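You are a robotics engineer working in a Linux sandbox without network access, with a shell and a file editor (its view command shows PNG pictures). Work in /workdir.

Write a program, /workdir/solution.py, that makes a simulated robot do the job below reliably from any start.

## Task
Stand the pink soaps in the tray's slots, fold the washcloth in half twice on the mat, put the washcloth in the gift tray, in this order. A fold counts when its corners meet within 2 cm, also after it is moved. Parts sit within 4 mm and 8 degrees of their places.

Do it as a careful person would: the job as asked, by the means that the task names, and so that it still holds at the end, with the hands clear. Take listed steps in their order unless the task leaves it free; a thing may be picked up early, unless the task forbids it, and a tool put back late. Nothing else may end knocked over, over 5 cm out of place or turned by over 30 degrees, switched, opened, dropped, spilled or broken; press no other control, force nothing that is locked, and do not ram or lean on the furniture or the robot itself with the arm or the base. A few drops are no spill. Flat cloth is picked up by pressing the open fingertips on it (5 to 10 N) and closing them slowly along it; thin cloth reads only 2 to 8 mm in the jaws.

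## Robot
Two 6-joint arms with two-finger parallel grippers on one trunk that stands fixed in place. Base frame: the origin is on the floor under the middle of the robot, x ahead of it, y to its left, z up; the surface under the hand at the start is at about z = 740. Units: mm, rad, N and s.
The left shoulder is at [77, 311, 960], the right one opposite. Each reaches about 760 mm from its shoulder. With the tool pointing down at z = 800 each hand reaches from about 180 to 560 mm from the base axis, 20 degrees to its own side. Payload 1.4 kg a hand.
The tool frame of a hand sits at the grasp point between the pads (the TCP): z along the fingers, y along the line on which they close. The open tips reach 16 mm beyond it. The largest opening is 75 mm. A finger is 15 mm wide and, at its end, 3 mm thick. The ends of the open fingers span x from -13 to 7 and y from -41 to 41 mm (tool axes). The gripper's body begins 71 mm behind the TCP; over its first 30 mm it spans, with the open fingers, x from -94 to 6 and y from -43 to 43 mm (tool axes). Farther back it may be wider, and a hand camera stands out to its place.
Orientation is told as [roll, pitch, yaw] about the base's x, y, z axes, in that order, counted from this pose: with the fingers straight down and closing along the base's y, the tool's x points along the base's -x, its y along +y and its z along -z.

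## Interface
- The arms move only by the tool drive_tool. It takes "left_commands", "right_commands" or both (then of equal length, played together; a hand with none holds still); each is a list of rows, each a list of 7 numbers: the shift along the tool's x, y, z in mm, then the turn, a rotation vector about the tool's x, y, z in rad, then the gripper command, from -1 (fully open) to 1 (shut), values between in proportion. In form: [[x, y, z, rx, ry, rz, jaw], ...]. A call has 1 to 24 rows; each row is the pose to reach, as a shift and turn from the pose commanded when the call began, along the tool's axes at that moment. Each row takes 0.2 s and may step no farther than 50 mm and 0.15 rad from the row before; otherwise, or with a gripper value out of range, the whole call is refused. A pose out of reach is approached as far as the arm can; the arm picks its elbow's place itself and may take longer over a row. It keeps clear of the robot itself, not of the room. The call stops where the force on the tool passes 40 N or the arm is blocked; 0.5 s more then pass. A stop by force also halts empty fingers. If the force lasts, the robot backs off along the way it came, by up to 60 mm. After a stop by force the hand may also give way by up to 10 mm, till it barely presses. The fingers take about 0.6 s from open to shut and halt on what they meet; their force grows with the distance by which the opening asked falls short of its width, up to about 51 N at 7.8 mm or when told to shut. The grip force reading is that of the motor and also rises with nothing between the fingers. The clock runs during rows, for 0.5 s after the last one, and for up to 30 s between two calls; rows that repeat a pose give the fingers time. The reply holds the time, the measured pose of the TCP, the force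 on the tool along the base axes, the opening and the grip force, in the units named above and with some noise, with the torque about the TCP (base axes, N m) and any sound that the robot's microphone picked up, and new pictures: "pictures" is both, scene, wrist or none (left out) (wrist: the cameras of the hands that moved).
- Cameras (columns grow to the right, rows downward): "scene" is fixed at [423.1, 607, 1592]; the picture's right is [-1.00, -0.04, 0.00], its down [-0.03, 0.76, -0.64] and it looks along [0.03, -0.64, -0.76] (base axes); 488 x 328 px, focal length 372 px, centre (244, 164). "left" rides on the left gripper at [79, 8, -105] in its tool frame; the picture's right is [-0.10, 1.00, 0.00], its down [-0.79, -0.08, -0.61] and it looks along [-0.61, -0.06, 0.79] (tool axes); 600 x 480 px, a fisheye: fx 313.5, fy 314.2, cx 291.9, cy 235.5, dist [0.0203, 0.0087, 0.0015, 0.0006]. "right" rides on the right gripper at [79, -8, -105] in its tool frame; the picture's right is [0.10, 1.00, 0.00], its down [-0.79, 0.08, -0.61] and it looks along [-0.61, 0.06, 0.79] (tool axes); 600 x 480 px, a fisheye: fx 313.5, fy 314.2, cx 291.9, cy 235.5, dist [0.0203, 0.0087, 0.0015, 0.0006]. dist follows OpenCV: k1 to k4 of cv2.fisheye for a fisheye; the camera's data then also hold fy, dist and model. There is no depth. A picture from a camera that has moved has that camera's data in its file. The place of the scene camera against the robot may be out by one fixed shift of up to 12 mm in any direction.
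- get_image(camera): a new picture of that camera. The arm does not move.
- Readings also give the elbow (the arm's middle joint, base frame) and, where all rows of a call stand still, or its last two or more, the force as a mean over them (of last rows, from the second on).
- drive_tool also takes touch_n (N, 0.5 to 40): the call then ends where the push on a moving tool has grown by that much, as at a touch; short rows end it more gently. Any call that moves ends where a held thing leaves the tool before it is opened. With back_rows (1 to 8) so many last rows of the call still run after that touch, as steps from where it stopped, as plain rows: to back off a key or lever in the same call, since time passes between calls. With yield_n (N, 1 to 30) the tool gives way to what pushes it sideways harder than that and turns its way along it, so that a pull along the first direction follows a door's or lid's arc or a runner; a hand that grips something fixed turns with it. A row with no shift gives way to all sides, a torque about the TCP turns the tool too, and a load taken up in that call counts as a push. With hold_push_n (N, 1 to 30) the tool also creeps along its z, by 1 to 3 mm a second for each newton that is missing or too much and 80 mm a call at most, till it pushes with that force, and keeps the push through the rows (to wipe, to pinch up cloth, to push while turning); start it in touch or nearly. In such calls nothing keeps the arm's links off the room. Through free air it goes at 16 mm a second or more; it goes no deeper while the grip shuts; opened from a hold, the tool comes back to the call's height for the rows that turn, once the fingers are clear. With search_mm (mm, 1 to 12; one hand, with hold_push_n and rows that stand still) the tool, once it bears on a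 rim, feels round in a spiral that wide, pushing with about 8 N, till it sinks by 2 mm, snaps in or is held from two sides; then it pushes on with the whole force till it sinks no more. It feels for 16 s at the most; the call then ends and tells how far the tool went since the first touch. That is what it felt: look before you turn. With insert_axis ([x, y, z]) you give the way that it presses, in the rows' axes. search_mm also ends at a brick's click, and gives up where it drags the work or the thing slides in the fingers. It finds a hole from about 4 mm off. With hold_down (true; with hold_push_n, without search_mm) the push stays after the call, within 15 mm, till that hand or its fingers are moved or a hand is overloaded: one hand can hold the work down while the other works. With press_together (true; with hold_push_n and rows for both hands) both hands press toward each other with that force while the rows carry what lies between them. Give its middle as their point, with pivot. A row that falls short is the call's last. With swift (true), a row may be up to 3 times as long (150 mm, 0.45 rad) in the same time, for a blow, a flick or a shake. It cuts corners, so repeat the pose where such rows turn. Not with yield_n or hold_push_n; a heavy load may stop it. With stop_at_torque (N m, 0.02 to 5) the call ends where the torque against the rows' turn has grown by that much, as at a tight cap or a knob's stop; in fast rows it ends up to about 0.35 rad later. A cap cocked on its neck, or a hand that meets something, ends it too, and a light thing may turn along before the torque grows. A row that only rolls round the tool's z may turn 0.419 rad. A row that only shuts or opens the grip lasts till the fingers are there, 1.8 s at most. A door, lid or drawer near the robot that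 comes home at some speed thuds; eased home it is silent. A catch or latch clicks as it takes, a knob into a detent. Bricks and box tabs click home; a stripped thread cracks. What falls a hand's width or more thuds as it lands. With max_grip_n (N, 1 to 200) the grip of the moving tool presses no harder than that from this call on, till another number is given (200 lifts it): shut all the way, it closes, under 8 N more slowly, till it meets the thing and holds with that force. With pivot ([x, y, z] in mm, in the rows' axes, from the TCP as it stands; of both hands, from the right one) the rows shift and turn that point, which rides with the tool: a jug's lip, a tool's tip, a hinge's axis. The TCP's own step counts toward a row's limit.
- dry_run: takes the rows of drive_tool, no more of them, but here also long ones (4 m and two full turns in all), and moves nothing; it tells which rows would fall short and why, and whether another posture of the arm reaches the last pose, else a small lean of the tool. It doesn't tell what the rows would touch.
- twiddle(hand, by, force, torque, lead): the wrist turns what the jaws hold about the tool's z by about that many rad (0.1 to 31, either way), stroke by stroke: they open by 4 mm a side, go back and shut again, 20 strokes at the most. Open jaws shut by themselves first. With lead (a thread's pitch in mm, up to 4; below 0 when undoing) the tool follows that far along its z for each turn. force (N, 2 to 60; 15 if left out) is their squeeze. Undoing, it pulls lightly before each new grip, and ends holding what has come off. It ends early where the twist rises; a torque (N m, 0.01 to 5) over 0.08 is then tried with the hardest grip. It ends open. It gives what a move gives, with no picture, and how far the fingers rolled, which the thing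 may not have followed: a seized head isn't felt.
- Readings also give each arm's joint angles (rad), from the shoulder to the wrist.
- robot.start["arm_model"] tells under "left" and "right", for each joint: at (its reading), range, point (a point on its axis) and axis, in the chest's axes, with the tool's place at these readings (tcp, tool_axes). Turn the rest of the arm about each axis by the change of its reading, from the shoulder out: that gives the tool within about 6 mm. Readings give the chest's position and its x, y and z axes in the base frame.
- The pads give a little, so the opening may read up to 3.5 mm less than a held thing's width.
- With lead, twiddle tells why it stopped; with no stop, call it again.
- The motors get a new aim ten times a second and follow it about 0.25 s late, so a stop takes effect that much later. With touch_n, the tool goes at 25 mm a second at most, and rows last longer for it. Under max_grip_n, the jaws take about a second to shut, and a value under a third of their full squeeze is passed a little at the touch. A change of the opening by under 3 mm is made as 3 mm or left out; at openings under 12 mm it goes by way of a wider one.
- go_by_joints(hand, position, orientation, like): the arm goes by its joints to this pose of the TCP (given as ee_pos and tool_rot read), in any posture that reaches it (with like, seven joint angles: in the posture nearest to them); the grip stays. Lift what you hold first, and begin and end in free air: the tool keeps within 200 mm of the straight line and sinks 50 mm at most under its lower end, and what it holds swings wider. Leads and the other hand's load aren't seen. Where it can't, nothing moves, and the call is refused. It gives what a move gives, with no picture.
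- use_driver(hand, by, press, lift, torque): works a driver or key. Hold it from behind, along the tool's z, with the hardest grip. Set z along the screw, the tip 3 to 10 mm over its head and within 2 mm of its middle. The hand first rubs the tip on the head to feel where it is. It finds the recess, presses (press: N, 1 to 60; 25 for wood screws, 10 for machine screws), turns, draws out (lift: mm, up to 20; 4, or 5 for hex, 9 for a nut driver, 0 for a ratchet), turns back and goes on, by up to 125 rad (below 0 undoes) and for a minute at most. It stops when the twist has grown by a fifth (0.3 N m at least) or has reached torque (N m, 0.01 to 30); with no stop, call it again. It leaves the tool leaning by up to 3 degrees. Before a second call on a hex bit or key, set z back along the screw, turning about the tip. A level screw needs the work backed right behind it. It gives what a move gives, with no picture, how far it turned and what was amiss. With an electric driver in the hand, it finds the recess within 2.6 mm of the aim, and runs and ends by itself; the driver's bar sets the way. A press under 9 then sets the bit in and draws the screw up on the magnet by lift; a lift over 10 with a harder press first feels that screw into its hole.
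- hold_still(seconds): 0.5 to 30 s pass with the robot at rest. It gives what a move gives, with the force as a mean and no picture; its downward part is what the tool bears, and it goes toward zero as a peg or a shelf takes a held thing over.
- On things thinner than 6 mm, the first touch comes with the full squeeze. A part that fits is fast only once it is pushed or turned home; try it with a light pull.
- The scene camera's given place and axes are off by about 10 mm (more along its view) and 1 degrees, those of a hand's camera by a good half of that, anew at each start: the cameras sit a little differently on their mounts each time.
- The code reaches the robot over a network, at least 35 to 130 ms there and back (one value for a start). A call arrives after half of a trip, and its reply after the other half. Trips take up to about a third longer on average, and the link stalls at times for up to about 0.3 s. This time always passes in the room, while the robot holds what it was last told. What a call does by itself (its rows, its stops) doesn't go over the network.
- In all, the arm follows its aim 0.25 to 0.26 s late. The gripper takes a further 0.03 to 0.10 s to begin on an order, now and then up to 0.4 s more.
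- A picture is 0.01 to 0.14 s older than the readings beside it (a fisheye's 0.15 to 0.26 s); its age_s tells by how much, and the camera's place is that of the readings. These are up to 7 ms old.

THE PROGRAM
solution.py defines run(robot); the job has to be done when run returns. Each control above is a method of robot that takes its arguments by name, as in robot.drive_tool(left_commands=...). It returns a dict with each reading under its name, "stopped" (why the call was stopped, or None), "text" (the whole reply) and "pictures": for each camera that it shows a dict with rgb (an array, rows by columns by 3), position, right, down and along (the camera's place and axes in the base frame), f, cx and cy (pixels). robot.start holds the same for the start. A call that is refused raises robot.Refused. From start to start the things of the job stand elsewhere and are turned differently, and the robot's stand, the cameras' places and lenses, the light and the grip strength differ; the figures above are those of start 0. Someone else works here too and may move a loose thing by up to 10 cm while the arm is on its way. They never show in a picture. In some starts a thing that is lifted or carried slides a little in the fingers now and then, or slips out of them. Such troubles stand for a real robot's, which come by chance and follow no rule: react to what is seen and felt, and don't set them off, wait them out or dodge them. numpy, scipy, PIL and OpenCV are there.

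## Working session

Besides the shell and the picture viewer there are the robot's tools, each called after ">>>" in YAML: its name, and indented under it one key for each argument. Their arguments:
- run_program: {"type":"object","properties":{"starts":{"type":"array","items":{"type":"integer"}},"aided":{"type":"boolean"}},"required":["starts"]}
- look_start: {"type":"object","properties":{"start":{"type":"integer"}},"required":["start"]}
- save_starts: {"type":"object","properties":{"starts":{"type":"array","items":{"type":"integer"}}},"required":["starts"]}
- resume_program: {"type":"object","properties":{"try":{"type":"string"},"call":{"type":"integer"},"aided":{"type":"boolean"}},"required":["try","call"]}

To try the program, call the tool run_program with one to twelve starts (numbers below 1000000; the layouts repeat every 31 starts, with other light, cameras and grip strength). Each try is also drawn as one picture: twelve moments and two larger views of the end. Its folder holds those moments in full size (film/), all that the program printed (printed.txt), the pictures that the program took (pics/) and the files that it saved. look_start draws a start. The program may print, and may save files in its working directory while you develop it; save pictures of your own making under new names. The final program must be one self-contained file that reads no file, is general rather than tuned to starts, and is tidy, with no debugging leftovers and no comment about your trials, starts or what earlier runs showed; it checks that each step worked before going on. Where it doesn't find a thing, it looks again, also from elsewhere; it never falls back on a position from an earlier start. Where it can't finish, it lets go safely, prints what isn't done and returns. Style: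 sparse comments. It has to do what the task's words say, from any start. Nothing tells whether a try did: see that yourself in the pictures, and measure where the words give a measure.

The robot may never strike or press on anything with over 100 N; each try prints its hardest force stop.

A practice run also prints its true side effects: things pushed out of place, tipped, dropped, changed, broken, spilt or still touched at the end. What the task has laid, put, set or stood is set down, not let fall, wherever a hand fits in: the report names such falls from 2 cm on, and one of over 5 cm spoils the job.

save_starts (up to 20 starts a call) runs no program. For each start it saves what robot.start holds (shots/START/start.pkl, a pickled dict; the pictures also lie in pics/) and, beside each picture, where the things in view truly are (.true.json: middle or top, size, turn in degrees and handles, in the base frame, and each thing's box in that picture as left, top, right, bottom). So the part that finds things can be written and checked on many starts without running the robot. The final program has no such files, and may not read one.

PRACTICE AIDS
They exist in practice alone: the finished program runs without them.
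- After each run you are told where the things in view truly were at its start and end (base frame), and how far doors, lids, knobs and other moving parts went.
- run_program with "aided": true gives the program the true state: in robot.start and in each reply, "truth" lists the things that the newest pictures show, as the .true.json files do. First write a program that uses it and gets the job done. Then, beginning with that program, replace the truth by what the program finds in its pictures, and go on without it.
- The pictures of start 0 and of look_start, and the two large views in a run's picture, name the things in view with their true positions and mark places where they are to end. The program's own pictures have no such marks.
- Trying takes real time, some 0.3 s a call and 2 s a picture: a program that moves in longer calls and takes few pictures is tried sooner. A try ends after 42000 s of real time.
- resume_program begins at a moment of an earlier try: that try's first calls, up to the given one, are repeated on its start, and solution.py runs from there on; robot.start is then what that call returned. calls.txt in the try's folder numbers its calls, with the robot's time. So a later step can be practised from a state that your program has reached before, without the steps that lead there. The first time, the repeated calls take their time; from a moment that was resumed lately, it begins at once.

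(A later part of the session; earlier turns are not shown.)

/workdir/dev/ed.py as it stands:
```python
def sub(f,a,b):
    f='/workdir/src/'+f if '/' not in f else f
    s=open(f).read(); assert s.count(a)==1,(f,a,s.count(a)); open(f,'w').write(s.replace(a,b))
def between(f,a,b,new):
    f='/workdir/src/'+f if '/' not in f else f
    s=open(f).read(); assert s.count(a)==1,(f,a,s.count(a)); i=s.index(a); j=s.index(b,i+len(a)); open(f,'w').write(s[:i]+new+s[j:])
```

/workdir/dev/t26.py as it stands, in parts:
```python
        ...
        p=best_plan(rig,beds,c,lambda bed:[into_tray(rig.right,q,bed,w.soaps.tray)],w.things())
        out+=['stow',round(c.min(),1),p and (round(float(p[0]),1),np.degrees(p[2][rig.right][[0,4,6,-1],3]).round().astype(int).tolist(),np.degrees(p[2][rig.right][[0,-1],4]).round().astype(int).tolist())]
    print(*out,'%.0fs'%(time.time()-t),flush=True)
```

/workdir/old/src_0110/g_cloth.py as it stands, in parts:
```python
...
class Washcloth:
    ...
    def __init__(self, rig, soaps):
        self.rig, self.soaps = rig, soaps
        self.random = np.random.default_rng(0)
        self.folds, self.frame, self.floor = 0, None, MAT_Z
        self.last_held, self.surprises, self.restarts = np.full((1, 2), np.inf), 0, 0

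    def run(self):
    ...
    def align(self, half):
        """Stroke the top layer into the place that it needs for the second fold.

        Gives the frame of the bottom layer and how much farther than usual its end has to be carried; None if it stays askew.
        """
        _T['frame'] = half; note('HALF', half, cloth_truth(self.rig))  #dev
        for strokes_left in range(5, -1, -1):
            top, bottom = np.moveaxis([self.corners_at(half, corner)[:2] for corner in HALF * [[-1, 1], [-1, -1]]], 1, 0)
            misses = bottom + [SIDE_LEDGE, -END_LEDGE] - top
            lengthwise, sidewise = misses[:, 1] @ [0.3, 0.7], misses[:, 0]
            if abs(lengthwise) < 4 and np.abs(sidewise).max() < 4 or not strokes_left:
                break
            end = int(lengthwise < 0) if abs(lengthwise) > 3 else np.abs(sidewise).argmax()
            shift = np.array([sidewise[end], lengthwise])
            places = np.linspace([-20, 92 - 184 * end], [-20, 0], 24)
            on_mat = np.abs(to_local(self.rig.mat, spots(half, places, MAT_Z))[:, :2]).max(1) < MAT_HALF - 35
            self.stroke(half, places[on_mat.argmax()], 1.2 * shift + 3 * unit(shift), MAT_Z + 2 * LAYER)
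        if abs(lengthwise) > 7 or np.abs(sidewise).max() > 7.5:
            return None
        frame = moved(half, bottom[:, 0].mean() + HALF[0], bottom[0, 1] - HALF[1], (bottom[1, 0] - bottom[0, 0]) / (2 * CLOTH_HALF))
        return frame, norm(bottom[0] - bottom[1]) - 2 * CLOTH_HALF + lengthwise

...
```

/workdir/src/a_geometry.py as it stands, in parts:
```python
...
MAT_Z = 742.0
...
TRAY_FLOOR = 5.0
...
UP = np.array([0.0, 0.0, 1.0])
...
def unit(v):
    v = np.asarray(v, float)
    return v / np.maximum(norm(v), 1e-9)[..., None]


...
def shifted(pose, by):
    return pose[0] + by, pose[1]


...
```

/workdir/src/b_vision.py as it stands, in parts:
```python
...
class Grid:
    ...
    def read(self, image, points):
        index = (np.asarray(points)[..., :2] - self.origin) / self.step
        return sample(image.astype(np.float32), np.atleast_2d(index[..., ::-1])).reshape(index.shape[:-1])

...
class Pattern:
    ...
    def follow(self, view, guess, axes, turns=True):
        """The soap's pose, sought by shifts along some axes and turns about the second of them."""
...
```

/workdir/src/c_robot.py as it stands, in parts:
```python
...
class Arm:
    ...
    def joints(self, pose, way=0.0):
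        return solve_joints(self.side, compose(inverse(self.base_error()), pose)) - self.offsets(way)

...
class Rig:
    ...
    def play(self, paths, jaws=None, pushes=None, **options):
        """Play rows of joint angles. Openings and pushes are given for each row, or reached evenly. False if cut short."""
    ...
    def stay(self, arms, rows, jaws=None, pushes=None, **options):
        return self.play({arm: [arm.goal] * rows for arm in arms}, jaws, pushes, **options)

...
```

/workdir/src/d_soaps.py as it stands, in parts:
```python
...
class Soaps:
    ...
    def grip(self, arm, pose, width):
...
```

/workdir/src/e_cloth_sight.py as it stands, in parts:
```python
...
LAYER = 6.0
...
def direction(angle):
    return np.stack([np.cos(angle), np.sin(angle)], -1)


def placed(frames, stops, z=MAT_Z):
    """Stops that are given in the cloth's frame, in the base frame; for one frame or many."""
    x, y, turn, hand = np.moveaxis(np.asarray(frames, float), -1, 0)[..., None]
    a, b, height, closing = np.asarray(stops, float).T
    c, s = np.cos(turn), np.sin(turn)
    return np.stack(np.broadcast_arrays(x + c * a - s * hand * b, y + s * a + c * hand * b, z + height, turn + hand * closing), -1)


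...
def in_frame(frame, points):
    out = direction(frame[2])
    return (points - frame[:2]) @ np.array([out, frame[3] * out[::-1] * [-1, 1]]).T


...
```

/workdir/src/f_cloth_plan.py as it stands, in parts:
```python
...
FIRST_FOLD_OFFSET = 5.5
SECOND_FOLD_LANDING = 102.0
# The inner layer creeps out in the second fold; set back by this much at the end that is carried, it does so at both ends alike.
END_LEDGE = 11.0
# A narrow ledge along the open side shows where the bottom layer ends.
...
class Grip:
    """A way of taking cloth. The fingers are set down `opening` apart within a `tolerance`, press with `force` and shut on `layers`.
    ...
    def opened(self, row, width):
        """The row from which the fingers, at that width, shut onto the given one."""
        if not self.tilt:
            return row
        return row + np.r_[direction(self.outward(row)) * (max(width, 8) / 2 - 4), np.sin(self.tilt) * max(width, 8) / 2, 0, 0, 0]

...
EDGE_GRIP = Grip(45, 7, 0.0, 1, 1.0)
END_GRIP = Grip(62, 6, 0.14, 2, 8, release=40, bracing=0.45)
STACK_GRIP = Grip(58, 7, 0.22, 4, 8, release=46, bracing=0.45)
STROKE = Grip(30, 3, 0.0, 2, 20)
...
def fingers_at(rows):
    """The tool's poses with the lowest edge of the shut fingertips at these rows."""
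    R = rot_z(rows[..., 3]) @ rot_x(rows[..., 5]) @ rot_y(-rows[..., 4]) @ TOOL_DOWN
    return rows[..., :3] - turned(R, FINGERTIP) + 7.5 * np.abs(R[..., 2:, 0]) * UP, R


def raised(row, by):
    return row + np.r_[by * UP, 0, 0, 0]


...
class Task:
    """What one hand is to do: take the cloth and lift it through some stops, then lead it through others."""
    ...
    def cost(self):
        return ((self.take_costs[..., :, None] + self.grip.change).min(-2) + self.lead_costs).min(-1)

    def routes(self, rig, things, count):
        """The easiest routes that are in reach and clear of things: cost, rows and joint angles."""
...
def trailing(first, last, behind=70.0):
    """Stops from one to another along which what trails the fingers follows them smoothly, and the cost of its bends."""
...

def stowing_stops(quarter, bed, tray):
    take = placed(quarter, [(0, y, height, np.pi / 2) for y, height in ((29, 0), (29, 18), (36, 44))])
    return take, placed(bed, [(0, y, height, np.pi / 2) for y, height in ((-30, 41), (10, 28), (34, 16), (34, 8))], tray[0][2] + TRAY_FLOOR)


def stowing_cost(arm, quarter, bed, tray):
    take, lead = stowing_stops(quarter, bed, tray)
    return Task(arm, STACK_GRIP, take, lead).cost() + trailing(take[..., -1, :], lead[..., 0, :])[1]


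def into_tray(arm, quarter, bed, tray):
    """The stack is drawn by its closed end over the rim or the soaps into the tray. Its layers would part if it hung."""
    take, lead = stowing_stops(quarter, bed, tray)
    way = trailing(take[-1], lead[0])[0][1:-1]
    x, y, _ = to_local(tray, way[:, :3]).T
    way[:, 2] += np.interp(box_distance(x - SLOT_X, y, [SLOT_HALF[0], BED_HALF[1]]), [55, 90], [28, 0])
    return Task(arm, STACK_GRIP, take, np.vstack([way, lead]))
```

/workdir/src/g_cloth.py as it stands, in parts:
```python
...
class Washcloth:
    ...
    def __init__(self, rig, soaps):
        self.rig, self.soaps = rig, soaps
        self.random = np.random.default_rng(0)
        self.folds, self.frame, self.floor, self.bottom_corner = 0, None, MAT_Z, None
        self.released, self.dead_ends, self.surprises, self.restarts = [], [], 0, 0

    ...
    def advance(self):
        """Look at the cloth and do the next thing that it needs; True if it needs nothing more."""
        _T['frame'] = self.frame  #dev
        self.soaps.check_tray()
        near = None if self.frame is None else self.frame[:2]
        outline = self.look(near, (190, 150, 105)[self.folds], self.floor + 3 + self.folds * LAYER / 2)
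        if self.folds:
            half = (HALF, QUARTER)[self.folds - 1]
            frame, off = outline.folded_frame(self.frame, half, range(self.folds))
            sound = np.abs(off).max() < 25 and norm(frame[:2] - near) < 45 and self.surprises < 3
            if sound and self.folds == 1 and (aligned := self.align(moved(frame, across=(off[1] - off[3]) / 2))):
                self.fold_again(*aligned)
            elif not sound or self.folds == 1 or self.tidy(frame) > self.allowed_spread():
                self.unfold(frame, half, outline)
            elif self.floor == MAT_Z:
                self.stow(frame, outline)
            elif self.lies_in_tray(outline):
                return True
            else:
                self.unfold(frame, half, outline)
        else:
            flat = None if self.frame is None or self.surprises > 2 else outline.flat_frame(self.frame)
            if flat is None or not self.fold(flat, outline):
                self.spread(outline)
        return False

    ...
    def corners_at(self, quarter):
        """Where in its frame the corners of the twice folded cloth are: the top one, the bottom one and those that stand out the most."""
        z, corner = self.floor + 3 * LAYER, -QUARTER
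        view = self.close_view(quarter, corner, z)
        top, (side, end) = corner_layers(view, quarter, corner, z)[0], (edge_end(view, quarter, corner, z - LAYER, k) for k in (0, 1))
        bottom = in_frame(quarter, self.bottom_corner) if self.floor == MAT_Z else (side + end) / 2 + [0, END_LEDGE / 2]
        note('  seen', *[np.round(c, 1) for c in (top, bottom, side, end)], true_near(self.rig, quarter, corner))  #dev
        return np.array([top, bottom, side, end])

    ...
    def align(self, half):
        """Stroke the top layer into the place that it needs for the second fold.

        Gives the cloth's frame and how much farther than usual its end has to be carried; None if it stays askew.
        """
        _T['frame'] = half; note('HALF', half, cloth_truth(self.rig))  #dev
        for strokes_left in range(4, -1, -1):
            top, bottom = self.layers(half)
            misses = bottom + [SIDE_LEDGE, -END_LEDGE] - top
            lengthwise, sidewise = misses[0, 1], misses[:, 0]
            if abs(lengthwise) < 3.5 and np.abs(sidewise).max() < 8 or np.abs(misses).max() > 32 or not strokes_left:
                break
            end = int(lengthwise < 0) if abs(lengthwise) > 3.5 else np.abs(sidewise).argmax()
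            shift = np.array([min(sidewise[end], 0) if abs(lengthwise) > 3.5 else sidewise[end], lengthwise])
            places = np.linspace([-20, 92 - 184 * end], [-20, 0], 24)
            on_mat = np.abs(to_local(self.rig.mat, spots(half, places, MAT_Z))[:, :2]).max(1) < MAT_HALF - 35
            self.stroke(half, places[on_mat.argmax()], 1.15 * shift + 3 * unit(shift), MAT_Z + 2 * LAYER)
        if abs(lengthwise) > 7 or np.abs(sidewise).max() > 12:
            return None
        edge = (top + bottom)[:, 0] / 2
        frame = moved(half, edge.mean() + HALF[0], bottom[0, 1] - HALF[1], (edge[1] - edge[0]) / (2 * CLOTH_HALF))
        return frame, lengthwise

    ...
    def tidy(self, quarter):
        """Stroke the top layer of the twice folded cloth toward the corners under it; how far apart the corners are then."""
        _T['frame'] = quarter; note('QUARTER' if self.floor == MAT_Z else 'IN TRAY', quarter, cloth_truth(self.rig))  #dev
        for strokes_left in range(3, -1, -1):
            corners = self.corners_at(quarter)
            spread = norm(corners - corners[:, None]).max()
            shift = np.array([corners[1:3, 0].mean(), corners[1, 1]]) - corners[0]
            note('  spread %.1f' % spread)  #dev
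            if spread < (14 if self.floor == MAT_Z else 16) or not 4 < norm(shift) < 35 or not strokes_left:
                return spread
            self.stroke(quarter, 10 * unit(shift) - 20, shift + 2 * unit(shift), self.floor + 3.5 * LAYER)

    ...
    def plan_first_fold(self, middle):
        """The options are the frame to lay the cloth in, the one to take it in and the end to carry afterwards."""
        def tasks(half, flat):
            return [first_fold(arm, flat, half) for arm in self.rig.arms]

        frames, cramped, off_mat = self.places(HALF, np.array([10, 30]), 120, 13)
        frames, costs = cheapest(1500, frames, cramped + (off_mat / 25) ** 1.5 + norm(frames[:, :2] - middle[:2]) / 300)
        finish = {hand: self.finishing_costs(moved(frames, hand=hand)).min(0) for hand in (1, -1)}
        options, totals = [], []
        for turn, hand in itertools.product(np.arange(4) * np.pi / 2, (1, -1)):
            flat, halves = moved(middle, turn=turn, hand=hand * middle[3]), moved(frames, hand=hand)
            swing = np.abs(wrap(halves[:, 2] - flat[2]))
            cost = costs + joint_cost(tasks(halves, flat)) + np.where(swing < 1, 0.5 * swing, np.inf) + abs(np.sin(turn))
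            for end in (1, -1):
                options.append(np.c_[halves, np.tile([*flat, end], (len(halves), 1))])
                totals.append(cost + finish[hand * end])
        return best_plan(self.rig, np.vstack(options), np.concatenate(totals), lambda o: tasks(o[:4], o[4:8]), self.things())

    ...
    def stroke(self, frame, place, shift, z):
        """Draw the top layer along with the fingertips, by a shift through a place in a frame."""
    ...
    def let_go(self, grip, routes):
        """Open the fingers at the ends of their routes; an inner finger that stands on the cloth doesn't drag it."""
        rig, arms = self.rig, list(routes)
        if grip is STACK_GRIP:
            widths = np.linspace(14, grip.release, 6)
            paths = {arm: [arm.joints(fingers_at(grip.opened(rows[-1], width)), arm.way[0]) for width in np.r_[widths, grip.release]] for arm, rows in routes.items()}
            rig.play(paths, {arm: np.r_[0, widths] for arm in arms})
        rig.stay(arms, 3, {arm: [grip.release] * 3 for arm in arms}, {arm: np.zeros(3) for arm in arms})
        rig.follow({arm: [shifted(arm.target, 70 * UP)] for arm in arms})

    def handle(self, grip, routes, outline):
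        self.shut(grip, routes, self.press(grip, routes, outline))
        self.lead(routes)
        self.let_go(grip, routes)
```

```bash
cd /workdir && cat > /tmp/p.py <<'EOF'
exec(open('dev/ed.py').read())
F,G='f_cloth_plan.py','g_cloth.py'
sub(F,"SECOND_FOLD_LANDING = 102.0\n","# The second fold lands a little short, as its top layer can be drawn out but hardly pushed back.\nSECOND_FOLD_LANDING = 98.0\n")
sub(F,"END_LEDGE = 11.0","END_LEDGE = 12.5")
sub(F,"END_GRIP = Grip(62, 6, 0.14, 2, 8, release=40, bracing=0.45)","END_GRIP = Grip(62, 6, 0.14, 2, 8, release=40, bracing=0.58)")
sub(F,"STACK_GRIP = Grip(58, 7, 0.22, 4, 8, release=46, bracing=0.45)","STACK_GRIP = Grip(58, 7, 0.22, 4, 8, release=58, bracing=0.68)")
between(F,"def stowing_stops","def into_tray",'''def stowing_stops(quarter, bed, tray):
    take = placed(quarter, [(0, y, height, np.pi / 2) for y, height in ((29, 0), (29, 22), (31, 64))])
    way = (-45, 61), (0, 44), (34, 26), (43, 16), (43, 9)
    return take, placed(bed, [(0, y, height, np.pi / 2) for y, height in way], tray[0][2] + TRAY_FLOOR)


def stowing_cost(arm, quarter, bed, tray):
    take, lead = stowing_stops(quarter, bed, tray)
    over_soaps = direction(lead[..., 0, 3]) @ tray[1][:2, 0] < -0.5
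    return Task(arm, STACK_GRIP, take, lead).cost() + trailing(take[..., -1, :], lead[..., 0, :])[1] + over_soaps


''')
between(G,"        if grip is STACK_GRIP:\n","    def handle",'''        if grip is STACK_GRIP:
            widths, heights = np.array([(14, 0), (21, 0), (28, 0), (35, 0), (35, 0), (42, 9), (50, 18), (58, 27), (58, 50), (58, 70)]).T
            paths = {arm: [arm.joints(fingers_at(raised(grip.opened(rows[-1], width), height)), arm.way[0]) for width, height in zip(widths, heights)]
                     for arm, rows in routes.items()}
            rig.play(paths, {arm: np.r_[0, widths[:-1]] for arm in arms}, {arm: np.zeros(3) for arm in arms})
        else:
            rig.stay(arms, 3, {arm: [grip.release] * 3 for arm in arms}, {arm: np.zeros(3) for arm in arms})
            rig.follow({arm: [shifted(arm.target, 70 * UP)] for arm in arms})

''')
sub(G,"""        bottom = in_frame(quarter, self.bottom_corner) if self.floor == MAT_Z else (side + end) / 2 + [0, END_LEDGE / 2]
""","""        if self.floor == MAT_Z:
            self.bottom_offset = in_frame(quarter, self.bottom_corner) - end
        bottom = end + self.bottom_offset
""")
sub(G,"self.folds, self.frame, self.floor, self.bottom_corner = 0, None, MAT_Z, None\n","self.folds, self.frame, self.floor = 0, None, MAT_Z\n        self.bottom_corner = self.bottom_offset = None\n")
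sub(G,"for strokes_left in range(4, -1, -1):\n            top, bottom","for strokes_left in range(5, -1, -1):\n            top, bottom")
sub(G,"np.abs(sidewise).max() < 8 or","np.abs(sidewise).max() < 6.5 or")
sub(G,"places = np.linspace([-20, 92 - 184 * end], [-20, 0], 24)","places = np.c_[np.full(24, 25 if shift[0] > 0 else -20), np.linspace(92 - 184 * end, 0, 24)]")
sub(G,"1.15 * shift + 3 * unit(shift)","1.15 * shift + 5 * unit(shift)")
sub(G,"if abs(lengthwise) > 7 or np.abs(sidewise).max() > 12:","if abs(lengthwise) > 7 or np.abs(sidewise).max() > 11:")
sub(G,"self.stroke(quarter, 10 * unit(shift) - 20, shift + 2 * unit(shift), self.floor + 3.5 * LAYER)","self.stroke(quarter, 22 * unit(shift) - 8, 1.1 * shift + 4 * unit(shift), self.floor + 3.5 * LAYER)")
EOF
python3 /tmp/p.py && sed -i "s/out+=\['stow',round(c.min(),1),/out+=['qoff',int(np.abs(to_local(rig.mat,placed(q,rim(QUARTER,300,0)[0])[:,:3])[:,:2]).max()-170),'dir',p and int(np.degrees(wrap(p[1][2]+q[3]*np.pi\/2-heading(w.soaps.tray[1][:,0])))),'stow',round(c.min(),1),/" dev/t26.py && (python3 dev/t26.py $(seq 0 2 30) > /tmp/a.txt & python3 dev/t26.py $(seq 1 2 29) > /tmp/b.txt; wait; cat /tmp/a.txt /tmp/b.txt | sort -n | sed 's/best.*f1/f1/; s/np.float64//g')
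```

```text
0 f1 ([-29, 62, 0, 1], -1, 2.3) f2 ('r', 0.8) off 29 qoff 29 dir -90 stow 0.6 (0.6, [0, 18, 19, -12], [10, 10]) 10s
1 f1 ([-55, 36, -180, -1], -1, 3.3) f2 ('l', 2.7) off 3 qoff 3 dir -180 stow 2.6 (2.6, [0, 40, 50, 15], [10, 20]) 16s
2 f1 ([23, 49, 0, 1], -1, 1.0) f2 ('r', 0.3) off 16 qoff 16 dir -90 stow 0.2 (0.2, [0, 7, 6, -12], [10, 10]) 11s
3 f1 ([-107, 36, 0, 1], -1, 2.9) f2 ('r', 1.5) off 5 qoff 5 dir -180 stow 1.5 (1.5, [0, 15, 25, 32], [30, 30]) 10s
4 f1 ([-16, 23, 45, 1], -1, 1.5) f2 ('r', 0.3) off 0 qoff 0 dir 0 stow 0.3 (0.3, [0, -16, -29, -45], [0, 0]) 11s
5 f1 ([-42, 36, 0, 1], -1, 0.5) f2 ('l', 0.2) off 3 qoff 3 dir 0 stow 0.0 (0.0, [0, 2, 5, 10], [10, 10]) 10s
6 f1 ([-68, 36, 0, 1], -1, 4.5) f2 ('r', 3.9) off 3 qoff 3 dir -173 stow 3.9 (3.9, [0, 38, 41, -17], [30, 30]) 11s
7 f1 ([10, 62, 0, 1], -1, 3.9) f2 ('r', 1.2) off 29 qoff 29 dir -180 stow 1.1 (1.1, [0, -1, -4, -15], [10, 10]) 16s
8 f1 ([10, 49, 60, 1], -1, 2.8) f2 ('r', 2.0) off 7 qoff 7 dir 0 stow 2.0 (2.0, [15, 13, 1, -69], [0, 0]) 15s
9 f1 ([-3, 75, 0, 1], -1, 3.6) f2 ('l', 0.8) off 42 qoff 42 dir -90 stow 0.7 (0.7, [0, 16, 17, -8], [30, 30]) 10s
10 f1 ([-94, 75, 0, 1], -1, 2.9) f2 ('r', 0.2) off 42 qoff 42 dir 0 stow 0.2 (0.2, [0, 13, 17, 6], [0, 0]) 11s
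11 f1 ([-16, 36, 0, 1], -1, 4.6) f2 ('r', 3.9) off 3 qoff 3 dir -6 stow 3.9 (5.7, [0, 69, 78, 9], [46, 52]) 16s
12 f1 ([-94, 49, 0, 1], -1, 1.8) f2 ('l', 0.2) off 16 qoff 16 dir 0 stow 0.2 (0.2, [0, 4, 12, 34], [0, 0]) 12s
13 f1 ([-81, 23, 0, 1], -1, 0.4) f2 ('r', 0.2) off -9 qoff -9 dir -90 stow 0.2 (0.2, [0, 4, 10, 26], [10, 10]) 10s
14 f1 ([-94, 36, -180, -1], -1, 1.7) f2 ('l', 1.3) off 3 qoff 3 dir -180 stow 1.3 (1.3, [0, 18, 28, 31], [-10, 10]) 16s
15 f1 ([-16, 23, 0, 1], -1, 1.3) f2 ('l', 1.1) off -9 qoff -9 dir -90 stow 1.1 (1.1, [0, 22, 37, 52], [46, 46]) 15s
16 f1 ([10, 23, 0, 1], -1, 0.2) f2 ('r', 0.1) off -9 qoff -9 dir 90 stow 0.1 (0.1, [0, 12, 17, 10], [10, 10]) 16s
17 f1 ([-3, 10, 0, 1], -1, 0.1) f2 ('l', 0.1) off -22 qoff -22 dir -90 stow 0.0 (0.0, [0, 3, 8, 16], [0, 0]) 9s
18 f1 ([-3, 23, -30, 1], -1, 2.8) f2 ('l', 2.3) off 6 qoff 6 dir 6 stow 2.3 (2.3, [-30, 19, 33, 8], [10, 10]) 15s
19 f1 ([-68, 36, 0, 1], -1, 2.3) f2 ('r', 1.8) off 3 qoff 3 dir -180 stow 1.7 (1.7, [0, 14, 24, 34], [40, 40]) 9s
20 f1 ([-107, 49, 0, 1], -1, 3.8) f2 ('l', 1.5) off 16 qoff 16 dir 90 stow 1.5 (1.5, [0, -4, 5, 60], [30, 30]) 9s
21 f1 ([-3, 49, 60, 1], -1, 4.3) f2 ('r', 2.7) off 7 qoff 7 dir -6 stow 2.7 (2.7, [15, -33, -43, 1], [0, 0]) 10s
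22 f1 ([-3, 49, 60, 1], -1, 2.7) f2 ('r', 2.0) off 7 qoff 7 dir -180 stow 2.0 (2.0, [15, -4, -22, -63], [0, 0]) 13s
23 f1 ([10, 23, 0, 1], -1, 0.2) f2 ('r', 0.1) off -9 qoff -9 dir -90 stow 0.0 (0.0, [0, 1, -1, -12], [0, 0]) 9s
24 f1 ([10, 88, 0, 1], -1, 4.5) f2 ('l', 0.3) off 55 qoff 55 dir -90 stow 0.2 (0.2, [0, 10, 12, -2], [10, 10]) 8s
25 f1 ([75, 62, 0, 1], -1, 4.3) f2 ('l', 0.8) off 29 qoff 29 dir -90 stow 0.3 (0.3, [0, 3, -2, -24], [20, 20]) 8s
26 f1 ([-120, 49, 0, 1], -1, 4.2) f2 ('l', 1.3) off 18 qoff 18 dir 90 stow 1.3 (1.3, [0, -5, 4, 58], [20, 20]) 8s
27 f1 ([36, 10, -15, 1], -1, 0.4) f2 ('l', 0.3) off -9 qoff -9 dir -90 stow 0.2 (0.2, [-15, 1, 5, -8], [0, 0]) 9s
28 f1 ([-94, 49, 0, 1], -1, 3.1) f2 ('l', 1.3) off 16 qoff 16 dir -180 stow 1.3 (1.3, [0, -2, 5, 32], [0, 0]) 9s
29 f1 ([-94, 23, 0, 1], -1, 0.5) f2 ('l', 0.0) off -7 qoff -7 dir 0 stow 0.0 (0.0, [0, 2, 4, 7], [0, 0]) 10s
30 f1 ([-16, 36, 0, 1], -1, 0.6) f2 ('r', 0.1) off 3 qoff 3 dir -90 stow 0.1 (0.1, [0, 5, 7, 2], [10, 10]) 9s
```

```bash
cd /workdir && python3 - <<'EOF'
exec(open('dev/ed.py').read())
sub('g_cloth.py',"(off_mat / 25) ** 1.5","(off_mat / 25) ** 2")
EOF
grep -v "settle\|slot cover" runs/073_start38/log.txt | tail -42 | cut -c1-170; cat runs/073_start38/printed.txt; python3 dev/sum.py 065_start46 065_start33
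```

```text
[104 180s] PLACE [ 452.03 -257.48  774.3  -104.74] True
[106 184s]   pattern [-0.31 -0.56 -0.04 -0.01 -0.   -0.  ] 0.97 3034
[106 184s] tray seen [-1.59  1.23  0.33 -0.13  0.14 -0.22] 174 182
[109 189s] entering [-0.34 -0.31 11.83] [ 1.  -0.8  1.4]
[110 190s] seated [-2.37  0.33 -0.07] [-1.2  0.1  7.1]
[113 194s]   rise 2 [-0.66 -0.02  0.1   0.01  0.03 -0.55] [(np.float64(0.1), 92, 127), (np.float64(12.6), 29, 127), (np.float64(27.6), 22, 127)]
[113 194s] PICK slot 3 3.27 left [701.8  116.53 766.36 -25.87] 24.00 50.00
[116 202s] hover [ 0.66  0.76  0.34  0.08 -0.01 -1.45] 116 213 1.00
[120 210s] gripped 23.70 [ 0.59  1.67  2.43 -0.31 -0.48  0.01]
[121 210s]   pattern [-2.09 -0.21  0.57  0.    0.    0.  ] 0.98 1646
[121 210s] in hand [-1.77  1.51  0.72  0.23 -0.04  0.23] 65
[122 212s] PLACE [428.47  37.69 769.   -30.  ] False
[124 216s]   pattern [-0.21  0.16  0.16 -0.   -0.73  0.  ] 0.99 1360
[126 218s] stood [-8.03  0.68 -2.55  0.22  1.65  0.16]
[128 222s] PICK slot 3 0.20 right [421.86  42.29 769.   150.16] 24.00 10.00
[132 234s] hover [-0.63  0.33  0.38 -0.09  0.01 -0.35] 197 214 0.96
[135 241s] gripped 23.70 [-0.61  1.2   2.08 -0.22  0.09  0.09]
[136 241s]   pattern [ 0.87 -0.04 -1.86  0.    0.    0.  ] 0.83 1711
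[136 241s] in hand [ 0.1   0.94 -0.21  0.21 -0.13 -0.09] 123
[137 243s]   ! ['stopped in row 5 (right hand): the held thing left the tool; the commanded pose is now the measured one']
[138 245s] SURPRISE a soap slipped out of the fingers
[148 265s] tray [ 452.55 -355.34  742.85   75.39] 418 624 [0, 1, 2]
[157 286s]   soap [415.94  40.95 768.76] 150.14 True 638 949 0.98
[157 286s]   soap [ 450.77 -255.75  768.88] 74.99 True 422 1206 0.78
[157 286s]   soap [ 500.28 -268.94  768.27] 75.27 True 421 1141 0.78
[157 286s]   soap [ 549.83 -282.31  768.46] 75.06 True 361 1168 0.80
[157 286s] heaps [29875, 5150]
[157 286s] PICK slot 3 0.17 right [415.94  40.95 768.76 150.14] 24.00 5.00
[161 300s] hover [ 1.01 -0.17  0.13 -0.12 -0.01 -0.92] 195 214 0.96
[164 306s] gripped 23.70 [-1.21  1.18  3.52 -0.49 -0.1   0.14]
[165 306s]   pattern [-0.14 -0.47  0.83  0.    0.    0.  ] 0.86 1711
[165 306s] in hand [-0.42  1.08  1.59  0.52 -0.09 -0.22] 125
[166 308s] PLACE [ 403.8  -245.94  776.63   75.39] True
[167 310s]   ! ['stopped in row 5 (right hand): the held thing left the tool; the commanded pose is now the measured one']
[168 312s] SURPRISE a soap slipped out of the fingers
[177 334s] tray [ 451.33 -354.53  741.2    75.11] 390 654 [0, 1, 2]
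[186 352s]   soap [410.56 -29.8  753.99] 133.28 False 549 1070 0.90
[186 352s]   soap [ 548.72 -283.92  770.06] 74.81 True 391 1323 0.79
[186 352s]   soap [ 452.5  -260.62  768.5 ] 74.27 True 378 1201 0.75
[186 352s]   soap [ 500.87 -272.49  769.45] 74.57 True 316 1326 0.79
[186 352s] heaps [27275, 3475]
[186 352s] TROUBLE no soap can be brought to the slots that are still empty
Not done: standing the soaps in the slots, folding the washcloth, laying it in the tray (no soap can be brought to the slots that are still empty).
065_46 DRAW TRAY <a place is out of the right arm's reac> DRAW TRAY ! <a soap slipped out of the fingers> ! <a soap slipped out of the fingers> ! <a soap slipped out of the fingers> ! <a soap slipped out of the fingers> ! <a soap slipped out of the fingers> ! <a soap slipped out of the fingers> ! <a soap slipped out of the fingers> ! <a soap slipped out of the fingers> TROUBLE no soap can be brought to the slots that are still e
065_33 ! <the tray is no longer where it was>x3 ! <the tray is no longer where it was> ! <the tray is no longer where it was> ! <the tray is no longer where it was> !x5 <a place is out of the right arm's reac> !x2 <a soap slipped out of the fingers> ! <a soap slipped out of the fingers> soaps@471/917s S F1@508 ! ~x4 F2 Q11 (12.9) stow11@672 T9 P9 (5.5) DONE 9 z[7, 13, 19, 27]
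```

```bash
cd /workdir && grep "PICK\|PLACE\|SURPR\|  ! \|DRAW\|stood\|seated\|gripped\|  soap \[" runs/065_start46/log.txt | grep -v "True [0-9]" | cut -c1-150 | sed 's/; the commanded.*//'; grep -c "slipped" runs/0[3-7]*/log.txt | grep -v ":0" | tr '\n' ' '
```

```text
[62 110s] DRAW TRAY [-20.   -20.    -0.35   0.  ] 4.69 {<<run_path>.Arm object at 0x7f4cbd307ed0>: array([[ 538.27, -226.66,  755.  ,   -0.67,    0.  
[68 128s] gripped 5.80 [ 1.24 -1.09  3.87  0.54  0.19  0.26]
[89 166s] PICK slot 0 1.67 right [356.23 248.1  767.58  35.38] 24.00 50.00
[96 189s] gripped 23.70 [ 0.53 -0.1   0.31  0.04 -0.12  0.27]
[98 191s] PLACE [ 713.3  -153.06  773.07   33.  ] True
[104 204s] SURPRISE a place is out of the right arm's reach
[123 244s] PLACE [ 248.16 -389.88  767.    -90.  ] False
[127 256s] stood [-2.12 -5.19 -2.02 -1.07  0.66  0.11]
[129 260s] DRAW TRAY [  0. -30.   0.   0.] 3.03 {<<run_path>.Arm object at 0x7f4cbd307ed0>: array([[ 487.36, -209.67,  755.  ,   -1.  ,    0.  ,   -0.
[136 276s] gripped 5.90 [ 2.35 -1.71  2.66  0.5   0.57  0.23]
[157 314s] PICK slot 0 1.85 right [ 243.21 -382.88  766.7   -90.97] 24.00 50.00
[163 334s] gripped 23.50 [ 0.53 -0.92  0.67  0.17 -0.25 -0.17]
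[165 336s] PLACE [ 712.51 -173.9   776.     34.12] True
[179 359s] seated [0.76 0.06 0.56] [-11.2  -0.6   4. ]
[182 362s] PICK slot 1 3.06 left [441.54 233.91 767.72 -33.42] 24.00 0.00
[188 378s] gripped 23.70 [ 1.89 -2.7   2.34  0.26  0.4   0.04]
[190 380s] PLACE [249.04 -74.88 769.   -90.  ] False
[194 387s] stood [-1.52 -1.46  0.46 -0.35  0.06  0.02]
[196 390s] PICK slot 1 0.90 right [247.58 -73.36 769.    90.02] 24.00 45.00
[202 408s] gripped 23.70 [ 2.44  0.4   1.51 -0.07  0.23  0.17]
[204 411s]   ! ['stopped in row 5 (right hand): the held thing left the tool
[205 413s] SURPRISE a soap slipped out of the fingers
[222 443s]   soap [286.83 -80.41 752.51] 89.48 False 434 631 0.99
[222 443s] PICK slot 1 3.06 left [279.37 224.91 765.72 -40.03] 24.00 0.00
[228 461s] gripped 23.70 [ 0.68 -1.7   2.47  0.13  0.04  0.07]
[230 463s] PLACE [354.91 239.82 767.    30.  ] False
[231 465s]   ! ['stopped in row 6 (left hand): the held thing left the tool
[232 466s] SURPRISE a soap slipped out of the fingers
[249 498s]   soap [351.29 175.59 754.2 ] 168.10 False 574 1045 0.93
[249 498s]   soap [285.19 -80.9  752.21] -0.91 False 362 583 0.98
[249 498s] PICK slot 1 3.28 left [566.24 257.03 766.81  -3.82] 24.00 15.00
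[254 512s] gripped 23.70 [ 3.21  0.1   3.48  0.03  0.65 -0.14]
[256 514s] PLACE [459.33  29.53 769.    60.  ] False
[260 521s] stood [ 0.34  2.54  0.02  0.75 -0.01  0.34]
[262 524s] PICK slot 1 1.04 right [457.3   31.1  769.    60.34] 24.00 45.00
[269 542s] gripped 23.50 [ 1.3   0.45  0.57  0.29  0.01 -0.03]
[271 544s] PLACE [ 684.96 -132.61  774.54   34.43] True
[272 548s]   ! ['stopped in row 8 (right hand): the held thing left the tool
[273 549s] SURPRISE a soap slipped out of the fingers
[290 578s]   soap [285.5  -79.42 752.56] -0.54 False 601 758 1.00
[290 578s]   soap [350.71 175.1  753.94] -12.46 False 595 912 0.99
[290 578s] PICK slot 1 3.85 left [ 643.86   54.74  765.99 -103.06] 54.00 40.00
[297 597s] gripped 53.60 [-1.12 -0.01 -0.68 -0.08 -0.54 -0.28]
[299 600s]   ! ['stopped in row 5 (left hand): the held thing left the tool
[300 601s] SURPRISE a soap slipped out of the fingers
[318 639s]   soap [351.72 176.32 753.47] 166.45 False 457 1021 0.98
[318 639s]   soap [285.8  -76.97 752.56] -0.88 False 389 651 0.99
[318 639s] PICK slot 1 3.85 left [ 644.55   58.35  767.38 -111.72] 54.00 40.00
[323 653s] gripped 53.60 [ 0.63  0.26 -1.36 -0.05  0.38 -0.08]
[325 655s] PLACE [ 459.33   29.53  769.   -120.  ] False
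[329 661s] stood [-0.28 -8.7  -0.17 -1.73  0.08 -0.33]
[331 664s] PICK slot 1 0.90 right [451.93  34.12 769.    59.67] 24.00 45.00
[337 680s] gripped 23.70 [ 2.23  0.19  1.36  0.05  0.3  -0.1 ]
[339 681s] PLACE [ 684.52 -132.34  774.44   34.11] True
[354 705s] seated [ 0.74 -0.38  0.75] [-3.5 -0.2  4.8]
[357 708s] PICK slot 2 3.85 right [285.8  -76.97 752.56  -0.88] 54.00 45.00
[362 720s] gripped 53.80 [ 2.09  1.45  1.93 -0.18  0.33 -0.1 ]
[364 722s]   ! ['stopped in row 5 (right hand): the held thing left the tool
[365 724s] SURPRISE a soap slipped out of the fingers
[382 756s]   soap [351.73 174.41 753.8 ] 168.35 False 692 1358 0.92
[382 756s]   soap [286.28 -79.61 753.25] -0.04 False 447 812 0.99
[382 756s] PICK slot 2 4.00 right [286.28 -79.61 753.25  -0.04] 54.00 45.00
[389 775s] gripped 53.60 [ 0.02  0.45  0.02 -0.1   0.22 -0.04]
[391 777s]   ! ['stopped in row 5 (right hand): the held thing left the tool
[392 778s] SURPRISE a soap slipped out of the fingers
[410 814s]   soap [282.8  -92.74 752.14] 88.69 False 698 776 0.99
[410 814s]   soap [351.1  174.6  753.88] 166.48 False 586 1044 0.95
[410 814s] PICK slot 2 4.00 right [282.8  -92.74 752.14  -1.31] 54.00 45.00
[417 834s] gripped 53.60 [-0.56 -0.03  0.59  0.07 -0.08  0.11]
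[419 836s] PLACE [ 353.36 -320.17  767.     30.  ] False
[420 839s]   ! ['stopped in row 5 (right hand): the held thing left the tool
[421 840s] SURPRISE a soap slipped out of the fingers
[439 871s]   soap [351.14 174.39 752.78] -12.51 False 810 1070 0.99
[439 871s]   soap [ 354.49 -189.71  751.1 ] 108.61 False 528 890 0.98
[439 871s] PICK slot 2 4.60 right [ 354.49 -189.71  751.1  -161.39] 54.00 50.00
[446 893s] gripped 53.80 [ 0.16  3.51 -1.95 -0.2   0.31  0.09]
[448 895s] PLACE [ 353.36 -320.17  767.   -150.  ] False
[449 900s]   ! ['heard: thud', 'stopped in row 17 (right hand): the held thing left the tool
[450 902s] SURPRISE a soap slipped out of the fingers
[468 933s]   soap [351.04 174.95 751.86] -13.40 False 834 1256 0.95
[468 933s]   soap [ 342.29 -296.8   749.72] 17.62 False 694 1185 0.95
[468 933s] PICK slot 2 4.72 right [ 342.29 -296.8   749.72 -162.38] 54.00 45.00
[474 951s] gripped 53.60 [ 0.92 -1.69  1.03  0.05 -0.09 -0.11]
[476 953s] PLACE [ 353.16 -390.17  767.    -30.  ] False
[481 962s] stood [-0.39  1.6   0.31  0.63 -0.15 -0.4 ]
[483 965s] PICK slot 2 0.74 right [ 353.63 -388.59  767.    -30.4 ] 24.00 40.00
[488 980s] gripped 23.70 [3.   0.2  0.83 0.09 0.47 0.03]
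[490 982s] PLACE [656.12 -91.84 773.47  34.24] True
[503 1003s] seated [4.06 1.42 3.48] [1.3 0.6 4.9]
runs/033_start7/log.txt:1 runs/039_start3/log.txt:1 runs/039_start5/log.txt:1 runs/051_start1/log.txt:1 runs/051_start3/log.txt:2 runs/053_start11/log.txt:1 runs/053_start9/log.txt:3 runs/058_start13/log.txt:3 runs/062_start30/log.txt:2 runs/065_start33/log.txt:2 runs/065_start46/log.txt:8 runs/065_start89/log.txt:1 runs/073_start31/log.txt:1 runs/073_start38/log.txt:2 runs/073_start51/log.txt:1 
```

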